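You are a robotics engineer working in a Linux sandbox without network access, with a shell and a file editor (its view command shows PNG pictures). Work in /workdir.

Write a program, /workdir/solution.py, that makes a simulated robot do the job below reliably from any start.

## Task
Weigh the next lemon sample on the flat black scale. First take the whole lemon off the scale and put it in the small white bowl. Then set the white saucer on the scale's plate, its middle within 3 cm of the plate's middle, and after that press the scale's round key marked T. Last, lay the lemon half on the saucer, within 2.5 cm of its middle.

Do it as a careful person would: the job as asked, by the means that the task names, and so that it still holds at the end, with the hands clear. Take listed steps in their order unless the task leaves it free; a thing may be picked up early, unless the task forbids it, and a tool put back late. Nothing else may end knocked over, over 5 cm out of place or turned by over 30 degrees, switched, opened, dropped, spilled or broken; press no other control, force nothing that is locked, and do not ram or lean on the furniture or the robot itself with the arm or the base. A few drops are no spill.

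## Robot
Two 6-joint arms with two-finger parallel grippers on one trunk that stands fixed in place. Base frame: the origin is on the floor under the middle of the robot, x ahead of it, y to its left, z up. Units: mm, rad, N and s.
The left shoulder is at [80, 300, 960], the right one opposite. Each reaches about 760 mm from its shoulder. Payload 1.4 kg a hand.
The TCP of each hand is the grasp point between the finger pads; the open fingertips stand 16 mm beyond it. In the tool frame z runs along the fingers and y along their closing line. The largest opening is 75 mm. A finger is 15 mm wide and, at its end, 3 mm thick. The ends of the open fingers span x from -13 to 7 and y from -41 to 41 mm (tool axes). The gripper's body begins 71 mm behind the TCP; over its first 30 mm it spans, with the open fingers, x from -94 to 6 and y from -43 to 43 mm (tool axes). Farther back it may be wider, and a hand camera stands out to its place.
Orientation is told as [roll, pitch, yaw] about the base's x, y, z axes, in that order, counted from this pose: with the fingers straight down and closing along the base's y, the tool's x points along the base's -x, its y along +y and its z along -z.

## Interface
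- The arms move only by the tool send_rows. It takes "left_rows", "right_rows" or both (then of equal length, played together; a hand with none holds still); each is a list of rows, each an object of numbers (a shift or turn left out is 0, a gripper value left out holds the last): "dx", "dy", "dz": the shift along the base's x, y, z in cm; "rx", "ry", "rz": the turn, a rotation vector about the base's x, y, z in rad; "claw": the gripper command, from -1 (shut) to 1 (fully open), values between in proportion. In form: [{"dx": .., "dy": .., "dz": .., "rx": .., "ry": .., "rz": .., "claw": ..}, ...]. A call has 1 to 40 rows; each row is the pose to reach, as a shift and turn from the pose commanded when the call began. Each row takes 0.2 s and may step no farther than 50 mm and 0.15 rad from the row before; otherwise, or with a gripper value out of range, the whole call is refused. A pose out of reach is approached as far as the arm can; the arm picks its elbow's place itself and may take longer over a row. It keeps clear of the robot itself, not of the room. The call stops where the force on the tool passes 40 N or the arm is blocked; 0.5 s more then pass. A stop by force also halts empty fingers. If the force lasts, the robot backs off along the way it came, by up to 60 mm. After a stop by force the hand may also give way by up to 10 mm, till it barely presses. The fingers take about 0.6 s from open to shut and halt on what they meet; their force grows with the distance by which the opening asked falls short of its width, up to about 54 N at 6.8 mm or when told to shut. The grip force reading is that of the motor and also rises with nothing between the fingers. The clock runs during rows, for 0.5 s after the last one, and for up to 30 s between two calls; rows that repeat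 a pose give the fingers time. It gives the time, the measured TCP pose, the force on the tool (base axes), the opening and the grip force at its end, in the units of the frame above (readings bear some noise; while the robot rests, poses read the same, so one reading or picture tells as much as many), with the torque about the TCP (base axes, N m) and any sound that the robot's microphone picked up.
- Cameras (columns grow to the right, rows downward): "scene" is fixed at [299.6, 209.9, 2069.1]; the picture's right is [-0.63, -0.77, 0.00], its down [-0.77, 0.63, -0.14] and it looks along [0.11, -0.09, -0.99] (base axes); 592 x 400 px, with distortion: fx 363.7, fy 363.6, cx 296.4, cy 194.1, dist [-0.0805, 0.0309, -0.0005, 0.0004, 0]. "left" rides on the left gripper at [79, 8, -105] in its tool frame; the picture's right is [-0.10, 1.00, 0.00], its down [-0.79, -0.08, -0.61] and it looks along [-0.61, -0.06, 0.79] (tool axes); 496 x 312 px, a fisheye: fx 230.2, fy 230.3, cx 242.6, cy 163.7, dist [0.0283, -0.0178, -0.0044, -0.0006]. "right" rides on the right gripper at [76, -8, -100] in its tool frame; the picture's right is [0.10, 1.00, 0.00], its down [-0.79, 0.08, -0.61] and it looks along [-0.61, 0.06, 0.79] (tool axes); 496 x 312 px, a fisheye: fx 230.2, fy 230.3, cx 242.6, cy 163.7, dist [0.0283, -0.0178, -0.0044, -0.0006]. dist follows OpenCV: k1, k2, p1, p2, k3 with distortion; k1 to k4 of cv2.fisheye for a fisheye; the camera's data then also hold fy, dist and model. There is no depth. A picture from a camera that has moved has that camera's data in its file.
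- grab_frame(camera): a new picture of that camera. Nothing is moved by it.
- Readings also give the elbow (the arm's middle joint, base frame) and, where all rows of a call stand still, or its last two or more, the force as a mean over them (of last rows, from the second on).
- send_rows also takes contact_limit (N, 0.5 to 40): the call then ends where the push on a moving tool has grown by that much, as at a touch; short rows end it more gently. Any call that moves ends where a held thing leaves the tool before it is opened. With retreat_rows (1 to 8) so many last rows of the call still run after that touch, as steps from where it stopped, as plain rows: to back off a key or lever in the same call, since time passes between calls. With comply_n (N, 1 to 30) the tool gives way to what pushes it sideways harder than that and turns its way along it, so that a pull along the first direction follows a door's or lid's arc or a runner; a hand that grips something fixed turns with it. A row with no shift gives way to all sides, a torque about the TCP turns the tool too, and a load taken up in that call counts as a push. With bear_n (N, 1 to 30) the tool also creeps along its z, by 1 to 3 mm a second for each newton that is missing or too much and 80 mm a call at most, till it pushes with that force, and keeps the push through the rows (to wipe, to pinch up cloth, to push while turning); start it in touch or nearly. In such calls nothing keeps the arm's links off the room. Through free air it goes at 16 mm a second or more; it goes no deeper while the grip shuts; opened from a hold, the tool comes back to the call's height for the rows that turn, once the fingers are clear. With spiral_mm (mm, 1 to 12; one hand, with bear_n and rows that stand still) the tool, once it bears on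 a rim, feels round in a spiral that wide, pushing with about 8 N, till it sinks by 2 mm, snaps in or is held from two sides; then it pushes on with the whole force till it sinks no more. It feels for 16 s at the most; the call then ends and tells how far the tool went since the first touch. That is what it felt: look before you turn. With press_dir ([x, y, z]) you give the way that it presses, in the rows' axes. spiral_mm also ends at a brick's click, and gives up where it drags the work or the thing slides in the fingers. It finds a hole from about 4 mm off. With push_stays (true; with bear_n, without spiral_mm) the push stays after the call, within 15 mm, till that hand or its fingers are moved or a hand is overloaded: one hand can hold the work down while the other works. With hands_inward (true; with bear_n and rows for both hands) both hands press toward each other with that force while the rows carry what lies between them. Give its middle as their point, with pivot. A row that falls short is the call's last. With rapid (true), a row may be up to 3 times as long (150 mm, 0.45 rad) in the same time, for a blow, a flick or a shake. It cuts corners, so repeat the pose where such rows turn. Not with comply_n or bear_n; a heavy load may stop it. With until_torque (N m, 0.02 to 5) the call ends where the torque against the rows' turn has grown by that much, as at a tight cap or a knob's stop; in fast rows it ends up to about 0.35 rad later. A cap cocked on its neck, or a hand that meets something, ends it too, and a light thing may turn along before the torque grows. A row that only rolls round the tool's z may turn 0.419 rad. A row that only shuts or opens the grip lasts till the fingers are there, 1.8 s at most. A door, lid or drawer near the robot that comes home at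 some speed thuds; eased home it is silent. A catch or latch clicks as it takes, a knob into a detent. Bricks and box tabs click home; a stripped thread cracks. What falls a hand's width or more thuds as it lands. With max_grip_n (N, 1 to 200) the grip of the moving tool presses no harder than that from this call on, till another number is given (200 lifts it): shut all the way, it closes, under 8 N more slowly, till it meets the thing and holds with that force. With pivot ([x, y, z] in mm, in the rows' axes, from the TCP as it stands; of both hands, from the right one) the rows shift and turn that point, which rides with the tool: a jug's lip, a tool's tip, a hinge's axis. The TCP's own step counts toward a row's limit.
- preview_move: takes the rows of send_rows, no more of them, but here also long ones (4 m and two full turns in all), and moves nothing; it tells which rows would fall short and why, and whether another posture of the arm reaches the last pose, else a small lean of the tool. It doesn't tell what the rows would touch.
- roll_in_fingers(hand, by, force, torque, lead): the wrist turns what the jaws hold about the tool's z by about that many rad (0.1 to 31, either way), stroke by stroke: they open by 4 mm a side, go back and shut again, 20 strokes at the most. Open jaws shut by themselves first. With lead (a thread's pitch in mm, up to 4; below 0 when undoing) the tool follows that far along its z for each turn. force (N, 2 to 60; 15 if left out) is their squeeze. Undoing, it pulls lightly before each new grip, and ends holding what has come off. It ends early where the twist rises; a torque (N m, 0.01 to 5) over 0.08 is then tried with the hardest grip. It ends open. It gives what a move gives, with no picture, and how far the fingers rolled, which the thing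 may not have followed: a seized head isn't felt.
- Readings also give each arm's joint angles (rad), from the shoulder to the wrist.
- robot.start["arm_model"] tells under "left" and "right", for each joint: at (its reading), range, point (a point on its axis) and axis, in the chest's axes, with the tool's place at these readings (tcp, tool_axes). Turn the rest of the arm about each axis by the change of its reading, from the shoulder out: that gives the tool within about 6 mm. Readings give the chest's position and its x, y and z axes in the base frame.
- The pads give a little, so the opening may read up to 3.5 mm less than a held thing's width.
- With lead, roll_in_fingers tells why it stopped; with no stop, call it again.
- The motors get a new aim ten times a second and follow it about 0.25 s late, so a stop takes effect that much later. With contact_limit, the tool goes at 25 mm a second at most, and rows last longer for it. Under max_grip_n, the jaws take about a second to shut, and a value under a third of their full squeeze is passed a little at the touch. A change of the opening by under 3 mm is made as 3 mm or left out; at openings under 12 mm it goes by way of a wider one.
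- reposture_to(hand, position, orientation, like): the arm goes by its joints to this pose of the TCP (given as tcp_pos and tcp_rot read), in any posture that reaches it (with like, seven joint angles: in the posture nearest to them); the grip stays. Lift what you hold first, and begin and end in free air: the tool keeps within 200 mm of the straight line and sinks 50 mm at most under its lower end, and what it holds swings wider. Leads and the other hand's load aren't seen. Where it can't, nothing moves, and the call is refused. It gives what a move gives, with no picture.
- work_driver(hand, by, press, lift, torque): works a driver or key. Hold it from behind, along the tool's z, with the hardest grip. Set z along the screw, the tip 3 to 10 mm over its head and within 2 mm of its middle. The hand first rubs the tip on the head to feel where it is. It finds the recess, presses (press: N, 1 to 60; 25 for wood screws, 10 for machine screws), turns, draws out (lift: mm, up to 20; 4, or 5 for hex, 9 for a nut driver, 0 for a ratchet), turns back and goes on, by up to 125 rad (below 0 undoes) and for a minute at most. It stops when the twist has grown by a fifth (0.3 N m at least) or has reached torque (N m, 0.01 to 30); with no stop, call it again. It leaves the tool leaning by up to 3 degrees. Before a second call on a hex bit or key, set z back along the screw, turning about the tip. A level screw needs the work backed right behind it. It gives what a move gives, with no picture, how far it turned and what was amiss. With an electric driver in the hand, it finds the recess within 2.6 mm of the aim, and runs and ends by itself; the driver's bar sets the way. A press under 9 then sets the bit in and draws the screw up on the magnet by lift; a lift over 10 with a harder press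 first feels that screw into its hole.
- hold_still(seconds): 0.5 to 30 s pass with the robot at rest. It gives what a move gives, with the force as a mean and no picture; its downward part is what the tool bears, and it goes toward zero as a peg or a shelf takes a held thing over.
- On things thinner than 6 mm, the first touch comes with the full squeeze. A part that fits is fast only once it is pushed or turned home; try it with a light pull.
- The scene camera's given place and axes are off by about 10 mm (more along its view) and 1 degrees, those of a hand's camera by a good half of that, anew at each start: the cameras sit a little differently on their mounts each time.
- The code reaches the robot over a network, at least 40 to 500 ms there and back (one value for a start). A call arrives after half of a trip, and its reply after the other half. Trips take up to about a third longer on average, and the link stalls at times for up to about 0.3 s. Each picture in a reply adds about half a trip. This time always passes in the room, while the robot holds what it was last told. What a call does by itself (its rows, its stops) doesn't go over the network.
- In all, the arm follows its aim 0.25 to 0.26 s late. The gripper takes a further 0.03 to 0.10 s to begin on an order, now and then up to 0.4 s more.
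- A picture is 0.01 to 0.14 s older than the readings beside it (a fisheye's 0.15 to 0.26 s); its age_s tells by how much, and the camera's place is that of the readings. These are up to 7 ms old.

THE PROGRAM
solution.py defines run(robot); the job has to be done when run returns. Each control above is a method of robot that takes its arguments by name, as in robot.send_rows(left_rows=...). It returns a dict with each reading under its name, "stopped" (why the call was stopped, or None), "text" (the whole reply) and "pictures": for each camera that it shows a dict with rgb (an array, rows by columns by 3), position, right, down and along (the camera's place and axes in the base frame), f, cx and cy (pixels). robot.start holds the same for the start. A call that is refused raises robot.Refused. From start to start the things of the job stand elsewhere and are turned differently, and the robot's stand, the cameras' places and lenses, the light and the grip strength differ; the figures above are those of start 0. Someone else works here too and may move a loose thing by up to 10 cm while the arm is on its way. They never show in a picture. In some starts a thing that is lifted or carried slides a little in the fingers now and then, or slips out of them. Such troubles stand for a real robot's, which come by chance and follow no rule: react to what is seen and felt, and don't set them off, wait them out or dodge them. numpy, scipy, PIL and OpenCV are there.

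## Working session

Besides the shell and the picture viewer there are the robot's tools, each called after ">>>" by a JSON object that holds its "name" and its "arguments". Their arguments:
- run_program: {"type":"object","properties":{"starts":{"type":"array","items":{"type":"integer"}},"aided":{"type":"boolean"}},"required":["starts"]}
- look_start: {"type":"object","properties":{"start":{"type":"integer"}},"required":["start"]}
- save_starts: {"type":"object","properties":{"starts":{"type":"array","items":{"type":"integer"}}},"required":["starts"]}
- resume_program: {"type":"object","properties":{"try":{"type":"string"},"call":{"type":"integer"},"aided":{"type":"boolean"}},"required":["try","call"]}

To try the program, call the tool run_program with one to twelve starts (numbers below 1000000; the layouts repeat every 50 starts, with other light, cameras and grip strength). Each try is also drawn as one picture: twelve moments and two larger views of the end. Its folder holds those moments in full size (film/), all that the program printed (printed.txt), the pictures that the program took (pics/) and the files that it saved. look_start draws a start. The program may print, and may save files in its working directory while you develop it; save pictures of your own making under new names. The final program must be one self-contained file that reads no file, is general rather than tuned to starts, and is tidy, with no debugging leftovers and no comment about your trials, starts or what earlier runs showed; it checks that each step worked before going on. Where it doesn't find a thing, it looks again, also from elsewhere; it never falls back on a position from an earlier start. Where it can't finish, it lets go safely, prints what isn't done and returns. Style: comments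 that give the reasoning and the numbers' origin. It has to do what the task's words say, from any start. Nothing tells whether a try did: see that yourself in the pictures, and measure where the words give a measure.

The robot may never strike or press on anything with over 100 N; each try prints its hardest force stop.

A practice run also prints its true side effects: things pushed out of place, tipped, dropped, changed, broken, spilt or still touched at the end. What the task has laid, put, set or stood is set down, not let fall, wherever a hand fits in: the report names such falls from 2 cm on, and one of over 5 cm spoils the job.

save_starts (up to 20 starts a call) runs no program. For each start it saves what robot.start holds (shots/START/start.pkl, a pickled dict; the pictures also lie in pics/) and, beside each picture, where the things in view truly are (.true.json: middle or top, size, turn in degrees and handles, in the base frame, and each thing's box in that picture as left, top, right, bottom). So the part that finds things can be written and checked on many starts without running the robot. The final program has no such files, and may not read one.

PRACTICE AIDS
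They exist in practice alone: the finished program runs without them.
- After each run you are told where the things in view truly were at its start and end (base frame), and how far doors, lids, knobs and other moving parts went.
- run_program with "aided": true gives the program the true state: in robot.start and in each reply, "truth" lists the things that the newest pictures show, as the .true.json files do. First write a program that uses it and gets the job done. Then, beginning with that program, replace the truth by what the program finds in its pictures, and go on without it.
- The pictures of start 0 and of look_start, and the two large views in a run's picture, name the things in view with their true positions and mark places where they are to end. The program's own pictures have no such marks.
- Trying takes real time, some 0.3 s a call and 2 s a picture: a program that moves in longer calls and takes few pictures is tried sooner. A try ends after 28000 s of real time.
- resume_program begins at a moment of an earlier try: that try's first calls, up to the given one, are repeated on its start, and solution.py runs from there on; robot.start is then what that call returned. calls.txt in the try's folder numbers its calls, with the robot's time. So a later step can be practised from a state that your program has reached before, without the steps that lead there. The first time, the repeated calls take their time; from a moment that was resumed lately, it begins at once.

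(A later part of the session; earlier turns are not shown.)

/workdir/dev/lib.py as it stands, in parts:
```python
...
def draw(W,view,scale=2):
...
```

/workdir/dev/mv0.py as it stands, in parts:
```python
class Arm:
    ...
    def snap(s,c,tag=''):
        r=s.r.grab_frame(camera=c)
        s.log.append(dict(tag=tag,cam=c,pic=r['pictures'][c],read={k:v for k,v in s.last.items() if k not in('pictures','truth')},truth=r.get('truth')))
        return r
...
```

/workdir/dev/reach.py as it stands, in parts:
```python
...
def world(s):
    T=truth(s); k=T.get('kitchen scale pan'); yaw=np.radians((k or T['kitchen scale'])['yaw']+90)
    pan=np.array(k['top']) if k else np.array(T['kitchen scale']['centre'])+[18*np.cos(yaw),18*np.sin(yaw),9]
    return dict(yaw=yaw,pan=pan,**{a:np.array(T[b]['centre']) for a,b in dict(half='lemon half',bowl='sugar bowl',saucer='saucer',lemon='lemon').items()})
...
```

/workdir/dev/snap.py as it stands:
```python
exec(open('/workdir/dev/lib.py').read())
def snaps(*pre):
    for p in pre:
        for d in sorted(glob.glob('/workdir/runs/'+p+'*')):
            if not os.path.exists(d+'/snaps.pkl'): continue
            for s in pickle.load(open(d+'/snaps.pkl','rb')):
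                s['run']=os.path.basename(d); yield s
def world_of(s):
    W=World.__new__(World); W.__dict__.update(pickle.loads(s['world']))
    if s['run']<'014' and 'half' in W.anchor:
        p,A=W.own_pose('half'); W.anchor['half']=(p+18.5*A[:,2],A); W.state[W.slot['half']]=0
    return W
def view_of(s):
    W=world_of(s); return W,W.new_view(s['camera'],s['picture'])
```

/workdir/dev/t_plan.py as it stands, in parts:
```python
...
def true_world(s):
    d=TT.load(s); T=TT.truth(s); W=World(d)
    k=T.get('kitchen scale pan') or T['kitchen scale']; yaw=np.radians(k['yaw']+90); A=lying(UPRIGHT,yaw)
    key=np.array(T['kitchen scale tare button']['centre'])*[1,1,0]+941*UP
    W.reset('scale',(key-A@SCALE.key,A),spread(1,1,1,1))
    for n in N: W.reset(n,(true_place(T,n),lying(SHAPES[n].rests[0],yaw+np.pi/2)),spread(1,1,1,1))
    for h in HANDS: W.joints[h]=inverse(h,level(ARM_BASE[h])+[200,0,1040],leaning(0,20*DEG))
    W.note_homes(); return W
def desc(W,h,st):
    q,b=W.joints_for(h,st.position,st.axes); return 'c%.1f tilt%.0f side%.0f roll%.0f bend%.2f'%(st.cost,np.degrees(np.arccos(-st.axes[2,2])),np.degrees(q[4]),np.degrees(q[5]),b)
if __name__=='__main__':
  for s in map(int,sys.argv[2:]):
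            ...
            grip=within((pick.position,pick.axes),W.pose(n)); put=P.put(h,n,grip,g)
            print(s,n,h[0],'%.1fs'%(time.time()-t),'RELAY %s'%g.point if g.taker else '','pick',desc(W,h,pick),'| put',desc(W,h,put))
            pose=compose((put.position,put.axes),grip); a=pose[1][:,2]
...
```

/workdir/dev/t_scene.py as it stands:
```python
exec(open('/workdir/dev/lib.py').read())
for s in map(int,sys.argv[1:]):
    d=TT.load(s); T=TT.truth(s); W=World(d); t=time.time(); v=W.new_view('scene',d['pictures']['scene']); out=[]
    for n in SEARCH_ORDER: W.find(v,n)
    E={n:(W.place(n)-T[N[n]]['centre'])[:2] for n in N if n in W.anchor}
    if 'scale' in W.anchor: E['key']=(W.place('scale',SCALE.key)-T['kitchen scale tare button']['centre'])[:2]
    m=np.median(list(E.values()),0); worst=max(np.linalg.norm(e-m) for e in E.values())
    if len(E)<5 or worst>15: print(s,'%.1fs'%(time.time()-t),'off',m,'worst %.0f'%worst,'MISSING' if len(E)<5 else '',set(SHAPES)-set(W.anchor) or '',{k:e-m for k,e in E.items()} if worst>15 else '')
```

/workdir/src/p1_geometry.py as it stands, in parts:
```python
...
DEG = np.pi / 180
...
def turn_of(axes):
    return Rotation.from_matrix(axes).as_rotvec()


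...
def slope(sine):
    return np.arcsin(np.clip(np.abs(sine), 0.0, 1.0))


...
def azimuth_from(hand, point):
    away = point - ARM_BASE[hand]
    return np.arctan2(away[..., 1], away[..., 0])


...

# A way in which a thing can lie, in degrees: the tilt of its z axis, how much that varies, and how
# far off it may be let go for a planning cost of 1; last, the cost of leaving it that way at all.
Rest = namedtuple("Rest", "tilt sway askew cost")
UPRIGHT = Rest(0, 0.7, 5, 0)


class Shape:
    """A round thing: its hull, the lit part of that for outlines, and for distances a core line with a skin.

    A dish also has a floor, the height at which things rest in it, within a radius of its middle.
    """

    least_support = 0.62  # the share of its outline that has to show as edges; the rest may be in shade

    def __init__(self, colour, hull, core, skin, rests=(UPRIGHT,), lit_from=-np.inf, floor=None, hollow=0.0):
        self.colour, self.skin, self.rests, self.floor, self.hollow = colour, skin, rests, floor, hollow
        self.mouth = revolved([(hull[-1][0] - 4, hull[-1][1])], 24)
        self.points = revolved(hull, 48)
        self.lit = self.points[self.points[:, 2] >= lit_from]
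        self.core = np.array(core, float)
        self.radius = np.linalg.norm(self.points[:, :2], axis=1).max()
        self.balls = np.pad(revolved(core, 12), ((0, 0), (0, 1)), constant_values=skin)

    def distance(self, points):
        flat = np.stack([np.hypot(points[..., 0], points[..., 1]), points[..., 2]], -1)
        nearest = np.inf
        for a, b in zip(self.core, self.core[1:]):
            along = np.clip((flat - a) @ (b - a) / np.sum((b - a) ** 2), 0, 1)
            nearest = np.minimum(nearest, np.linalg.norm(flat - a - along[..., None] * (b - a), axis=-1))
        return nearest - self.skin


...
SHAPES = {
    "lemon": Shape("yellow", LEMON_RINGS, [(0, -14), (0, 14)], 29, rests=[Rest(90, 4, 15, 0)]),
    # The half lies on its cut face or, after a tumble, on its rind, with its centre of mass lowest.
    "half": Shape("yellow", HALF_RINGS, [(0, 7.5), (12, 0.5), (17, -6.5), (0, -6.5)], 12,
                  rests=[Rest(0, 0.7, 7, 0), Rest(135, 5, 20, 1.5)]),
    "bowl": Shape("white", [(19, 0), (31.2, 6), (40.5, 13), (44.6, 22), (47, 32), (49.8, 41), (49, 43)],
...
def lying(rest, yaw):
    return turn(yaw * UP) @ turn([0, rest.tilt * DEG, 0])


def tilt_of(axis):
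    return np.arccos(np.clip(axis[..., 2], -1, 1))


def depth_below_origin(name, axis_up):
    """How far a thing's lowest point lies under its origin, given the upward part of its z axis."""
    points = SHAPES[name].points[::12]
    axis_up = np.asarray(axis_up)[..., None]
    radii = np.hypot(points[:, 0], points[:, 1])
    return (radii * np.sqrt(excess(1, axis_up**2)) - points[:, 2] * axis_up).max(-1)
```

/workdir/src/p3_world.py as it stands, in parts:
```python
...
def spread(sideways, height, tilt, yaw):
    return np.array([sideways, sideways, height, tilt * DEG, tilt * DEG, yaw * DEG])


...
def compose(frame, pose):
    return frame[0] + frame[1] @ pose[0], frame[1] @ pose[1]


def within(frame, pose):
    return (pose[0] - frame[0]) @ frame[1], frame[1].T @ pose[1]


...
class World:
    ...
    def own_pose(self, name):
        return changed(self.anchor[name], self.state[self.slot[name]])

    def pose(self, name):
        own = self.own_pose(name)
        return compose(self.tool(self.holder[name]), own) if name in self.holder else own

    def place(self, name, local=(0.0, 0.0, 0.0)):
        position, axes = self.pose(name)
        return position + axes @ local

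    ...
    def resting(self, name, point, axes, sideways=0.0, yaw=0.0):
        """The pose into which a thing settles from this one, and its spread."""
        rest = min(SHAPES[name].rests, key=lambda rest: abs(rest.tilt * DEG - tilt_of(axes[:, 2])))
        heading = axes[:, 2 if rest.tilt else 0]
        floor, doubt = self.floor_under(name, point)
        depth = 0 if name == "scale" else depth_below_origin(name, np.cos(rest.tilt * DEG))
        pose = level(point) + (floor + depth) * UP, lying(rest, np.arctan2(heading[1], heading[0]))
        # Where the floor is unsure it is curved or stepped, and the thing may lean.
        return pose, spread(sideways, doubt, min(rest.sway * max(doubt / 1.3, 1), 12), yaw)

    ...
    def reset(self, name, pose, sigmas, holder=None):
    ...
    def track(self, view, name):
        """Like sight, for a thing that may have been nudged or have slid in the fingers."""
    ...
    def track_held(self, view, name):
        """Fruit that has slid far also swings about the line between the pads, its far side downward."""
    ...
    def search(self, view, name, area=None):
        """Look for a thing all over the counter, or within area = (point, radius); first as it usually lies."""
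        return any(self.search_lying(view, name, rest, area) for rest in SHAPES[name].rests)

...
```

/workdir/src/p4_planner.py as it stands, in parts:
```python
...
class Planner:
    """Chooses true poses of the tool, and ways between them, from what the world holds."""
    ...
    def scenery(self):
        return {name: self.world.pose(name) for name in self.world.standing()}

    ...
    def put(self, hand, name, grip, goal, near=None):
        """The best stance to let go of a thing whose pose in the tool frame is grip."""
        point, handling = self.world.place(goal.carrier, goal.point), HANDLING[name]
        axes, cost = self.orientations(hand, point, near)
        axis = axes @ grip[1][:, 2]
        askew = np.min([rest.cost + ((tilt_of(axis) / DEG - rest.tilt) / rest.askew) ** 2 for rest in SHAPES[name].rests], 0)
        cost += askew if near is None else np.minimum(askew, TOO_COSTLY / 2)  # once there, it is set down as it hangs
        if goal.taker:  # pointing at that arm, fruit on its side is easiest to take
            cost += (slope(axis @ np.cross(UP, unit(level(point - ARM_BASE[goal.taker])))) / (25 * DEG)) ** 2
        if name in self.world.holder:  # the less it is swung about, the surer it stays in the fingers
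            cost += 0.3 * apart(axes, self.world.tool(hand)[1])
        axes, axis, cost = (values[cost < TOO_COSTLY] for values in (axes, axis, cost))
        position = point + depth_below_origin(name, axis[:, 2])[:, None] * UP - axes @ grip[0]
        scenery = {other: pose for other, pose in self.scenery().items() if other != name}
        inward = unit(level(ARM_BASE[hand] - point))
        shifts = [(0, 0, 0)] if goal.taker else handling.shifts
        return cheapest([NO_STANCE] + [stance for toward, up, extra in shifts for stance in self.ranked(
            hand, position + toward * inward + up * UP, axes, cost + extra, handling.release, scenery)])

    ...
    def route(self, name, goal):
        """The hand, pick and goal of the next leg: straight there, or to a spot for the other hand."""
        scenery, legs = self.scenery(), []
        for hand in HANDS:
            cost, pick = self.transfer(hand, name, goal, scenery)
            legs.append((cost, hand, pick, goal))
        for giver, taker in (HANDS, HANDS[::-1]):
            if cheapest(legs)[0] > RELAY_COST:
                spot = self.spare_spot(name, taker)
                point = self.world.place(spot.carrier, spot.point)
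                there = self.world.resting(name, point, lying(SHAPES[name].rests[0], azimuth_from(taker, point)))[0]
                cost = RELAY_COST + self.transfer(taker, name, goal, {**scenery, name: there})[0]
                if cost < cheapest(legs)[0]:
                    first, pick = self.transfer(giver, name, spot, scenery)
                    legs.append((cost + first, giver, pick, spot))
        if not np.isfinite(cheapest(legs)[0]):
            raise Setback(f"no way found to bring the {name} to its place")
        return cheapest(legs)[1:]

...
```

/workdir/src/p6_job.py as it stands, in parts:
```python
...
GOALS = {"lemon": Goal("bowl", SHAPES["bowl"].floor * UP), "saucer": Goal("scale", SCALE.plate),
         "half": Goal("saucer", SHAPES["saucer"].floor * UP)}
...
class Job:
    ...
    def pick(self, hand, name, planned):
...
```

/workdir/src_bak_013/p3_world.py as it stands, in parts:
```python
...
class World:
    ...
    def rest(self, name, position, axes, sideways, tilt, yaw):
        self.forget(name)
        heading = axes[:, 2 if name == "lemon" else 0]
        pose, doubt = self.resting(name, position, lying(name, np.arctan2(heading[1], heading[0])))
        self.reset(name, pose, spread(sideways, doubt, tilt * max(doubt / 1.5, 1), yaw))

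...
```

```bash
cd /workdir; sed -i "s/'| put',desc(W,h,put))/'| put',desc(W,h,put),'theta %.0f'%np.degrees(tilt_of(put.axes@grip[1][:,2])))/" dev/t_plan.py; cat /tmp/plan_a.txt /tmp/plan_b.txt | grep -E "half" | awk '{print}' | cut -c1-130; python3 dev/t_plan.py 0 32 35 48
```

```text
0 half l 1.8s  pick c0.3 tilt36 side0 roll-0 bend0.64 | put c0.0 tilt36 side0 roll-0 bend1.01
1 half r 2.7s  pick c0.3 tilt42 side0 roll-0 bend1.61 | put c1.1 tilt48 side0 roll-0 bend0.48
2 half r 1.0s  pick c0.3 tilt42 side0 roll-0 bend1.52 | put c0.7 tilt48 side-0 roll-0 bend0.62
3 half r 2.7s  pick c1.9 tilt48 side-1 roll-7 bend1.32 | put c2.1 tilt57 side15 roll-17 bend0.47
4 half r 1.1s  pick c0.3 tilt45 side-0 roll0 bend1.77 | put c0.2 tilt48 side0 roll-0 bend0.57
5 half r 3.4s  pick c0.5 tilt48 side0 roll0 bend1.94 | put c0.2 tilt51 side-7 roll6 bend0.55
6 half r 0.7s  pick c0.3 tilt42 side0 roll-0 bend1.40 | put c0.2 tilt45 side-0 roll0 bend0.67
7 half r 1.2s  pick c0.3 tilt45 side-0 roll0 bend1.78 | put c0.0 tilt45 side0 roll0 bend0.80
8 half r 1.6s  pick c0.5 tilt48 side0 roll-0 bend1.64 | put c0.0 tilt48 side0 roll0 bend0.73
9 half l 0.6s  pick c0.3 tilt27 side0 roll-0 bend1.07 | put c0.0 tilt27 side0 roll0 bend0.74
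10 half l 1.2s  pick c0.4 tilt45 side6 roll-6 bend0.69 | put c0.0 tilt45 side0 roll0 bend1.23
11 half r 0.8s  pick c0.4 tilt24 side-23 roll-71 bend1.26 | put c0.4 tilt24 side23 roll110 bend0.60
12 half r 0.8s  pick c0.3 tilt42 side0 roll-0 bend1.72 | put c0.0 tilt42 side0 roll-0 bend0.80
13 half r 0.5s  pick c0.3 tilt30 side0 roll-0 bend0.93 | put c0.2 tilt33 side0 roll-0 bend0.65
14 half l 1.5s  pick c0.3 tilt45 side0 roll-0 bend0.76 | put c0.0 tilt45 side0 roll-0 bend0.73
15 half r 1.3s  pick c0.6 tilt45 side-36 roll48 bend1.79 | put c0.0 tilt45 side-0 roll0 bend1.11
16 half r 0.7s  pick c0.3 tilt42 side12 roll-13 bend1.02 | put c0.0 tilt42 side0 roll-0 bend0.79
17 half r 1.1s  pick c0.3 tilt39 side0 roll-0 bend1.88 | put c0.1 tilt39 side0 roll-0 bend0.54
18 half l 6.9s  pick c0.3 tilt45 side0 roll-0 bend1.45 | put c0.7 tilt51 side0 roll-0 bend0.60
19 half r 1.1s  pick c0.3 tilt42 side-0 roll0 bend1.89 | put c0.0 tilt42 side-0 roll0 bend0.78
20 half r 0.9s  pick c0.3 tilt45 side0 roll-0 bend1.53 | put c0.0 tilt45 side0 roll0 bend0.72
21 half l 4.4s  pick c0.4 tilt45 side-18 roll19 bend0.84 | put c0.0 tilt45 side0 roll-0 bend0.68
22 half r 1.2s  pick c0.3 tilt42 side0 roll0 bend1.38 | put c1.0 tilt48 side0 roll-0 bend0.49
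23 half r 1.4s  pick c0.3 tilt36 side-0 roll0 bend1.68 | put c0.0 tilt36 side0 roll-0 bend0.59
24 half r 1.3s  pick c0.3 tilt42 side0 roll-0 bend1.93 | put c0.0 tilt42 side0 roll-0 bend0.90
25 half r 1.3s  pick c0.4 tilt45 side-20 roll22 bend1.91 | put c0.0 tilt45 side-0 roll0 bend1.17
26 half l 1.8s  pick c0.8 tilt48 side0 roll-0 bend0.51 | put c0.0 tilt48 side0 roll-0 bend0.66
27 half r 1.5s  pick c0.3 tilt39 side0 roll-0 bend1.68 | put c0.0 tilt39 side-0 roll0 bend0.65
28 half l 2.1s  pick c0.3 tilt45 side0 roll-0 bend0.71 | put c0.0 tilt45 side0 roll0 bend0.64
29 half r 2.4s  pick c0.3 tilt42 side0 roll-0 bend1.74 | put c1.1 tilt48 side0 roll0 bend0.48
30 half r 1.1s  pick c0.3 tilt42 side-0 roll0 bend1.52 | put c0.3 tilt45 side0 roll-0 bend0.54
31 half r 0.9s  pick c0.3 tilt45 side0 roll0 bend1.39 | put c0.8 tilt51 side-0 roll0 bend0.55
32 half r 5.6s  pick c0.5 tilt36 side-35 roll-106 bend1.26 | put c4.9 tilt63 side7 roll-19 bend0.58
33 half r 1.0s  pick c0.3 tilt45 side-0 roll0 bend1.78 | put c0.0 tilt45 side0 roll-0 bend0.81
34 half r 2.8s  pick c0.3 tilt42 side0 roll-0 bend1.63 | put c1.7 tilt51 side0 roll-0 bend0.55
35 half r 4.7s  pick c0.4 tilt33 side-32 roll-106 bend1.30 | put c5.5 tilt66 side6 roll-33 bend0.71
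36 half l 2.9s  pick c0.4 tilt45 side-18 roll19 bend0.69 | put c0.0 tilt45 side0 roll0 bend0.80
37 half r 1.9s  pick c0.3 tilt42 side-0 roll0 bend1.55 | put c0.6 tilt45 side-0 roll0 bend0.46
38 half r 1.3s  pick c0.3 tilt42 side-0 roll0 bend1.60 | put c0.1 tilt42 side-0 roll0 bend0.53
39 half r 1.1s  pick c0.3 tilt39 side-0 roll0 bend1.60 | put c0.0 tilt39 side0 roll0 bend0.91
40 half r 1.1s  pick c0.3 tilt45 side0 roll-0 bend1.89 | put c0.0 tilt45 side-0 roll0 bend0.97
41 half r 1.4s  pick c0.3 tilt42 side0 roll-0 bend1.93 | put c0.0 tilt42 side0 roll-0 bend0.63
42 half l 6.4s  pick c0.5 tilt45 side-6 roll6 bend0.59 | put c0.7 tilt51 side0 roll-0 bend0.58
43 half l 2.0s  pick c0.8 tilt48 side-13 roll12 bend0.57 | put c0.0 tilt48 side0 roll-0 bend0.95
44 half r 1.4s  pick c0.3 tilt42 side0 roll-0 bend1.69 | put c1.7 tilt48 side-0 roll0 bend0.41
45 half r 0.6s  pick c0.3 tilt42 side0 roll-0 bend1.89 | put c0.2 tilt45 side0 roll-0 bend0.65
46 half r 0.3s  pick c0.3 tilt39 side0 roll-0 bend1.36 | put c0.0 tilt39 side-0 roll0 bend0.59
47 half r 0.5s  pick c0.3 tilt45 side0 roll-0 bend1.75 | put c0.0 tilt45 side0 roll0 bend0.61
48 half r 2.0s RELAY [  40. -160.  -18.] pick c0.3 tilt42 side0 roll-0 bend0.96 | put c0.0 tilt42 side-0 roll0 bend0.93
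48 half l 1.0s  pick c0.7 tilt48 side-0 roll0 bend0.61 | put c0.0 tilt48 side0 roll-0 bend0.67
49 half l 2.8s  pick c1.4 tilt48 side0 roll-0 bend0.42 | put c0.2 tilt51 side0 roll-0 bend0.59
32 lemon l 7.7s  pick c1.1 tilt57 side-53 roll73 bend0.56 | put c1.9 tilt57 side8 roll-5 bend0.66 theta 91
32 saucer l 0.1s  pick c0.3 tilt66 side4 roll-92 bend2.61 | put c0.0 tilt66 side5 roll-92 bend2.04 theta 0
32 press l c0.7 tilt21 side-0 roll0 bend0.65
32 half r 2.2s  pick c0.5 tilt36 side-35 roll-106 bend1.26 | put c4.9 tilt63 side7 roll-19 bend0.58 theta 98
35 lemon r 2.4s  pick c3.2 tilt63 side31 roll-48 bend0.55 | put c0.8 tilt45 side6 roll-6 bend0.51 theta 98
35 saucer l 0.1s  pick c0.3 tilt66 side4 roll-92 bend2.45 | put c0.0 tilt66 side-5 roll-88 bend1.70 theta 0
35 press l c1.3 tilt36 side-0 roll0 bend0.66
35 half r 2.2s  pick c0.4 tilt33 side-32 roll-106 bend1.30 | put c5.5 tilt66 side6 roll-33 bend0.71 theta 95
48 lemon r 2.6s  pick c4.7 tilt63 side23 roll-42 bend0.38 | put c0.5 tilt45 side-0 roll0 bend0.61 theta 95
48 saucer l 0.1s  pick c0.3 tilt66 side4 roll-92 bend2.37 | put c0.0 tilt66 side5 roll-92 bend1.79 theta 0
48 press l c1.2 tilt33 side-0 roll0 bend0.70
48 half r 1.6s RELAY [  40. -160.  -18.] pick c0.3 tilt42 side0 roll-0 bend0.96 | put c0.0 tilt42 side-0 roll0 bend0.93 theta 0
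48 half l 0.9s  pick c0.7 tilt48 side-0 roll0 bend0.61 | put c0.0 tilt48 side0 roll-0 bend0.67 theta 0
```

```bash
cd /workdir; cat > dev/ed.py <<'P'
def edit(p,*pairs):
    p='/workdir/'+p; s=open(p).read()
    for a,b in pairs:
        assert s.count(a)==1,(p,s.count(a),a); s=s.replace(a,b)
    open(p,'w').write(s)
def between(p,a,b):
    s=open('/workdir/'+p).read(); i=s.index(a); return s[i:s.index(b,i)]
P
python3 - <<'P'
exec(open('/workdir/dev/ed.py').read())
edit('src/p1_geometry.py',
(between('src/p1_geometry.py','# A way in which a thing','\n\nclass Shape'),
'''# A way in which a thing can lie, in degrees: the tilt of its z axis, how much that varies, and how
# far off it may be let go for a planning cost of 1.
Rest = namedtuple("Rest", "tilt sway askew")
UPRIGHT = Rest(0, 0.7, 5)
'''),
("Rest(90, 4, 15, 0)","Rest(90, 4, 15)"),("[Rest(0, 0.7, 7, 0), Rest(135, 5, 20, 1.5)]","[Rest(0, 0.7, 7), Rest(135, 5, 20)]"),
('''def depth_below_origin''','''def nearest_rest(name, axes):
    return min(SHAPES[name].rests, key=lambda rest: abs(rest.tilt * DEG - tilt_of(axes[:, 2])))


def depth_below_origin'''))
edit('src/p3_world.py',("min(SHAPES[name].rests, key=lambda rest: abs(rest.tilt * DEG - tilt_of(axes[:, 2])))","nearest_rest(name, axes)"))
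edit('src/p4_planner.py',
(between('src/p4_planner.py',"        askew = np.min(","        cost += askew"),
'''        rest = nearest_rest(name, self.world.pose(name)[1])
        askew = ((tilt_of(axis) / DEG - rest.tilt) / rest.askew) ** 2
'''),
("lying(SHAPES[name].rests[0], azimuth_from(taker, point)))[0]","lying(rest, azimuth_from(taker, point)))[0]"),
("        scenery, legs = self.scenery(), []\n","        scenery, legs, rest = self.scenery(), [], nearest_rest(name, self.world.pose(name)[1])\n"))
P
cat > dev/t_rind.py <<'P'
exec(open('/workdir/dev/t_plan.py').read().split("if __name__")[0])
for s in map(int,sys.argv[1:]):
  for where in ('counter','saucer'):
    for yaw in range(0,360,45):
        W=true_world(s); P=Planner(W)
        for n in ('lemon','saucer'):
            g=GOALS[n]; W.reset(n,W.resting(n,W.place(g.carrier,g.point),W.pose(n)[1])[0],spread(1,1,1,1))
        n='half'; at=W.place(n) if where=='counter' else W.place('saucer')+[18,18,0]
        W.reset(n,W.resting(n,at,lying(SHAPES[n].rests[1],yaw*DEG))[0],spread(1,1,1,1))
        for leg in range(3):
            t=time.time()
            try: h,pick,g=P.route(n,GOALS[n])
            except Setback as e: print(s,where,yaw,'NONE %.1fs'%(time.time()-t)); break
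            grip=within((pick.position,pick.axes),W.pose(n)); put=P.put(h,n,grip,g)
            print(s,where,yaw,h[0],'%.1fs'%(time.time()-t),'RELAY' if g.taker else '','pick',desc(W,h,pick),'z%.0f'%grip[0][2],'| put',desc(W,h,put),'theta %.0f'%np.degrees(tilt_of(put.axes@grip[1][:,2])))
            W.reset(n,W.resting(n,*compose((put.position,put.axes),grip))[0],spread(1,1,1,1))
            if not g.taker: break
P
(timeout 560 python3 -u dev/t_rind.py 19 > /tmp/a.txt 2>&1 &); timeout 560 python3 -u dev/t_rind.py 35 > /tmp/b.txt 2>&1; cat /tmp/a.txt /tmp/b.txt;  python3 dev/t_plan.py 0 32 35 | grep half
```

```text
19 counter 0 r 1.4s  pick c0.0 tilt33 side1 roll7 bend1.70 z8 | put c0.1 tilt39 side-0 roll-7 bend0.65 theta 129
19 counter 45 r 1.7s  pick c0.1 tilt30 side23 roll-40 bend1.46 z8 | put c0.2 tilt39 side-0 roll-7 bend0.65 theta 126
19 counter 90 r 2.6s  pick c0.1 tilt24 side-24 roll93 bend1.19 z4 | put c0.6 tilt39 side5 roll-21 bend0.58 theta 148
19 counter 135 r 1.2s  pick c0.1 tilt30 side-19 roll45 bend1.52 z4 | put c0.3 tilt39 side-0 roll-7 bend0.55 theta 144
19 counter 180 r 1.4s  pick c0.1 tilt33 side5 roll-1 bend1.65 z3 | put c0.2 tilt39 side-0 roll-7 bend0.54 theta 141
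19 counter 225 r 2.1s  pick c0.1 tilt33 side25 roll-46 bend1.50 z3 | put c0.2 tilt39 side0 roll7 bend0.54 theta 140
19 counter 270 r 2.6s  pick c0.1 tilt18 side-17 roll-76 bend1.10 z8 | put c0.6 tilt57 side15 roll-18 bend1.24 theta 150
19 counter 315 r 1.3s  pick c0.1 tilt30 side-23 roll54 bend1.50 z8 | put c0.2 tilt39 side-0 roll-7 bend0.65 theta 126
19 saucer 0 l 0.9s  pick c0.3 tilt45 side24 roll-20 bend0.60 z8 | put c0.0 tilt45 side0 roll7 bend0.91 theta 135
19 saucer 45 r 0.9s  pick c0.1 tilt45 side12 roll-13 bend0.62 z8 | put c0.0 tilt45 side-0 roll0 bend0.90 theta 135
19 saucer 90 l 0.7s  pick c0.5 tilt57 side-48 roll53 bend0.55 z1 | put c0.0 tilt54 side-14 roll18 bend1.11 theta 132
19 saucer 135 l 0.6s  pick c0.3 tilt54 side-7 roll12 bend1.09 z1 | put c0.0 tilt51 side-0 roll0 bend1.04 theta 132
19 saucer 180 r 0.6s  pick c0.3 tilt51 side-20 roll25 bend0.77 z1 | put c0.0 tilt51 side1 roll7 bend1.05 theta 135
19 saucer 225 r 0.7s  pick c0.4 tilt48 side13 roll-12 bend0.67 z10 | put c0.0 tilt48 side0 roll-0 bend0.94 theta 135
19 saucer 270 r 0.8s  pick c0.5 tilt57 side42 roll-44 bend0.59 z1 | put c0.0 tilt54 side14 roll-18 bend1.11 theta 132
19 saucer 315 l 0.9s  pick c0.4 tilt42 side-12 roll13 bend0.65 z16 | put c0.0 tilt42 side-0 roll0 bend0.77 theta 135
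35 counter 0 r 2.8s  pick c0.3 tilt48 side-7 roll7 bend1.75 z16 | put c0.4 tilt60 side-7 roll26 bend0.55 theta 123
35 counter 45 r 3.6s  pick c0.5 tilt48 side33 roll-36 bend1.56 z16 | put c0.4 tilt60 side-7 roll26 bend0.55 theta 123
35 counter 90 r 5.6s  pick c0.8 tilt45 side-45 roll100 bend0.99 z10 | put c0.4 tilt63 side7 roll-26 bend0.61 theta 148
35 counter 135 r 3.6s  pick c0.5 tilt42 side-36 roll54 bend1.25 z10 | put c0.4 tilt63 side7 roll-26 bend0.61 theta 148
35 counter 180 r 2.9s  pick c0.3 tilt48 side-7 roll6 bend1.71 z10 | put c0.2 tilt63 side7 roll-26 bend0.60 theta 143
35 counter 225 r 2.6s  pick c0.4 tilt42 side28 roll-36 bend1.41 z10 | put c0.4 tilt63 side7 roll-26 bend0.61 theta 148
35 counter 270 r 2.7s  pick c0.6 tilt15 side-14 roll-57 bend0.70 z15 | put c0.3 tilt63 side7 roll-26 bend0.67 theta 147
35 counter 315 r 2.4s  pick c0.5 tilt33 side-31 roll-107 bend1.38 z16 | put c0.1 tilt60 side-7 roll26 bend0.55 theta 131
35 saucer 0 l 0.5s  pick c0.4 tilt54 side21 roll-24 bend0.58 z16 | put c0.0 tilt54 side-1 roll-7 bend0.81 theta 135
35 saucer 45 r 0.5s  pick c5.5 tilt63 side15 roll-30 bend0.25 z16 | put c0.0 tilt63 side7 roll-26 bend0.69 theta 135
35 saucer 90 l 0.3s  pick c1.8 tilt57 side-29 roll43 bend0.65 z10 | put c0.0 tilt54 side1 roll14 bend0.74 theta 136
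35 saucer 135 l 0.3s  pick c0.4 tilt54 side-14 roll18 bend0.54 z1 | put c0.1 tilt54 side-21 roll24 bend0.59 theta 135
35 saucer 180 l 0.2s  pick c0.7 tilt54 side7 roll-12 bend0.61 z9 | put c0.0 tilt54 side-1 roll-7 bend0.73 theta 135
35 saucer 225 l 1.4s  pick c8.7 tilt54 side27 roll-37 bend0.41 z10 | put c0.0 tilt54 side-1 roll-14 bend0.74 theta 135
35 saucer 270 r 1.6s  pick c17.5 tilt66 side15 roll-29 bend0.36 z9 | put c0.0 tilt63 side6 roll-26 bend0.60 theta 133
35 saucer 315 l 0.3s  pick c0.4 tilt57 side-30 roll29 bend0.58 z8 | put c0.0 tilt54 side7 roll-13 bend0.79 theta 139
32 half r 0.8s  pick c0.3 tilt45 side-0 roll0 bend1.64 | put c5.3 tilt57 side8 roll-5 bend0.41 theta 12
35 half r 1.8s  pick c0.3 tilt45 side0 roll-0 bend1.70 | put c7.3 tilt60 side16 roll-9 bend0.44 theta 15
```

```bash
cd /workdir; cat > /tmp/r.py <<'P'
exec(open('/workdir/dev/snap.py').read())
for s in snaps('013_start19'):
    if s['i'] in (41,55,57,60,63,65,68,70,73,75,78,80):
        W,v=view_of(s); t=time.time(); r=W.track(v,'half'); f=W.search(v,'half',(W.place('half'),150)); p,A=W.pose('half')
        print(s['i'],s['camera'],r,f,p,'tilt %.0f yaw %.0f'%(np.degrees(tilt_of(A[:,2])),np.degrees(np.arctan2(A[1,2],A[0,2]))),'%.1fs'%(time.time()-t))
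    if s['i']==39:
        W,v=view_of(s); p0=W.place('half'); W.track_held(v,'half'); p,A=W.pose('half'); print('held',p-p0,np.degrees(tilt_of(A[:,2])),W.own_pose('half')[0]); cv2.imwrite('/workdir/v/a.png',draw(W,v))
# false re-finds of held fruit
for s in snaps('010','011','012','013'):
    for n in ('lemon','half'):
        if s['res'].get(n) in('unclear','missing') and s['camera']!='scene':
            W,v=view_of(s)
            if n in W.holder:
                p0,A0=W.pose(n); W.track_held(v,n); p,A=W.pose(n); print(s['run'],s['i'],n,'held',p-p0,'%.0f'%np.degrees(np.linalg.norm(turn_of(A@A0.T))))
            elif s['tag'].startswith('pick') and n in s['tag'] and s['run']!='013_start19':
                p0,A0=W.pose(n); f=W.search(v,n,(p0,150)); p,A=W.pose(n); print(s['run'],s['i'],n,'search',f,p-p0,'%.0f'%np.degrees(slope(np.linalg.norm(np.cross(A[:,2],A0[:,2])))))
P
(python3 dev/t_scene.py $(seq 0 49) > /tmp/a.txt 2>&1 &); python3 /tmp/r.py; sleep 100; cat /tmp/a.txt
```

```text
held [  0.1  -0.5 -27.7] 95.27818098642179 [11.6 -0.2 26.5]
41 scene seen True [ 448.5 -143.3  938.5] tilt 0 yaw -72 0.1s
55 right unclear True [ 450.8 -139.4  938.6] tilt 135 yaw -60 2.8s
57 right unclear False [ 447.5 -143.   938.5] tilt 0 yaw 113 6.7s
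60 left unclear True [ 448.9 -145.6  938.5] tilt 132 yaw -73 6.4s
63 right unclear True [ 452.6 -139.9  938.7] tilt 142 yaw -42 2.2s
65 right unclear True [ 451.3 -140.6  938.8] tilt 134 yaw -62 5.8s
68 left unclear True [ 450.9 -141.6  938.6] tilt 135 yaw -70 7.7s
70 left unclear True [ 449.5 -136.3  938.9] tilt 135 yaw -52 8.2s
73 right unclear True [ 452.1 -141.   938.7] tilt 134 yaw -60 2.0s
75 right unclear True [ 451.8 -140.6  938.7] tilt 134 yaw -60 5.5s
78 left unclear True [ 458.2 -146.4  938.5] tilt 133 yaw -50 4.5s
80 left unclear True [ 458.4 -158.4  938.7] tilt 135 yaw -27 8.4s
010_start1 7 lemon search False [0. 0. 0.] 0
010_start28 6 lemon search False [0. 0. 0.] 0
010_start28 7 lemon search False [0. 0. 0.] 0
010_start35 6 lemon search False [0. 0. 0.] 0
010_start35 7 lemon search False [0. 0. 0.] 0
010_start35 32 half search True [ 28.7 -80.7   0.1] 0
010_start42 7 lemon search False [0. 0. 0.] 0
010_start49 6 lemon search False [0. 0. 0.] 0
010_start49 7 lemon search False [0. 0. 0.] 0
011_start15 26 half search True [-53.7 -64.4  -3.5] 2
011_start24 9 lemon held [0. 0. 0.] 0
011_start44 7 lemon search False [0. 0. 0.] 0
012_start12 7 lemon search False [0. 0. 0.] 0
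012_start12 8 lemon held [0. 0. 0.] 0
012_start12 11 lemon held [0. 0. 0.] 0
013_start14 30 half search False [0. 0. 0.] 0
013_start17 8 lemon held [0. 0. 0.] 0
013_start19 39 half held [  0.1  -0.5 -27.7] 98
013_start20 7 lemon search False [0. 0. 0.] 0
013_start23 8 lemon held [0. 0. 0.] 0
10 3.4s off [-11.9  -4.8] worst 5 MISSING {'scale'} 
24 3.7s off [ 2.9 16.6] worst 6 MISSING {'scale'} 
27 3.7s off [ 5.1 -2.9] worst 3 MISSING {'scale'} 
```

View /workdir/v/a.png

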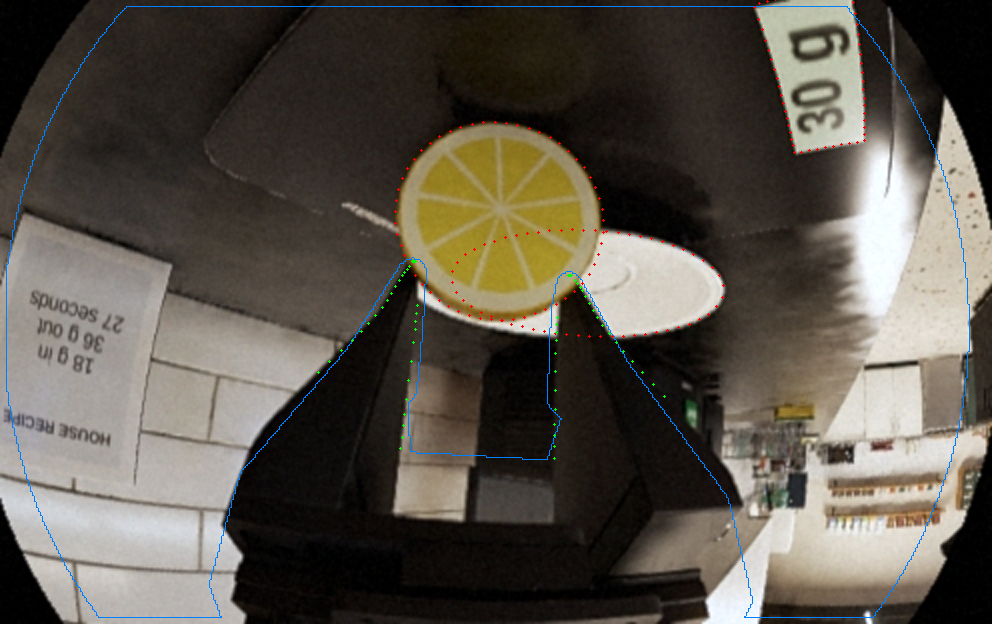

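```bash
cd /workdir; ls; wc -l src/*.py; cat dev/build.sh; ls runs | tail -20
```

```text
dev
pics
replay
runs
shots
solution.py
src
src_bak_013
start0
v
  251 src/p1_geometry.py
  172 src/p2_vision.py
  402 src/p3_world.py
  271 src/p4_planner.py
   68 src/p5_arms.py
  331 src/p6_job.py
 1495 total
#!/bin/bash
cd /workdir
python3 - "$@" <<'P'
import glob,sys
s='\n\n'.join(open(p).read() for p in sorted(glob.glob('src/p*.py')))
if len(sys.argv)>1 and sys.argv[1]=='dev':
    s+=open('dev/debug.py').read()
    for a in sys.argv[2:]: s+='\n'+a+'\n'
open('solution.py','w').write(s); compile(s,'solution.py','exec')
P
011_start44
011_start9
012_start10
012_start12
012_start2
012_start27
012_start4
012_start5
012_start7
012_start74
013_start10
013_start13
013_start14
013_start16
013_start17
013_start19
013_start20
013_start21
013_start23
013_start26
```

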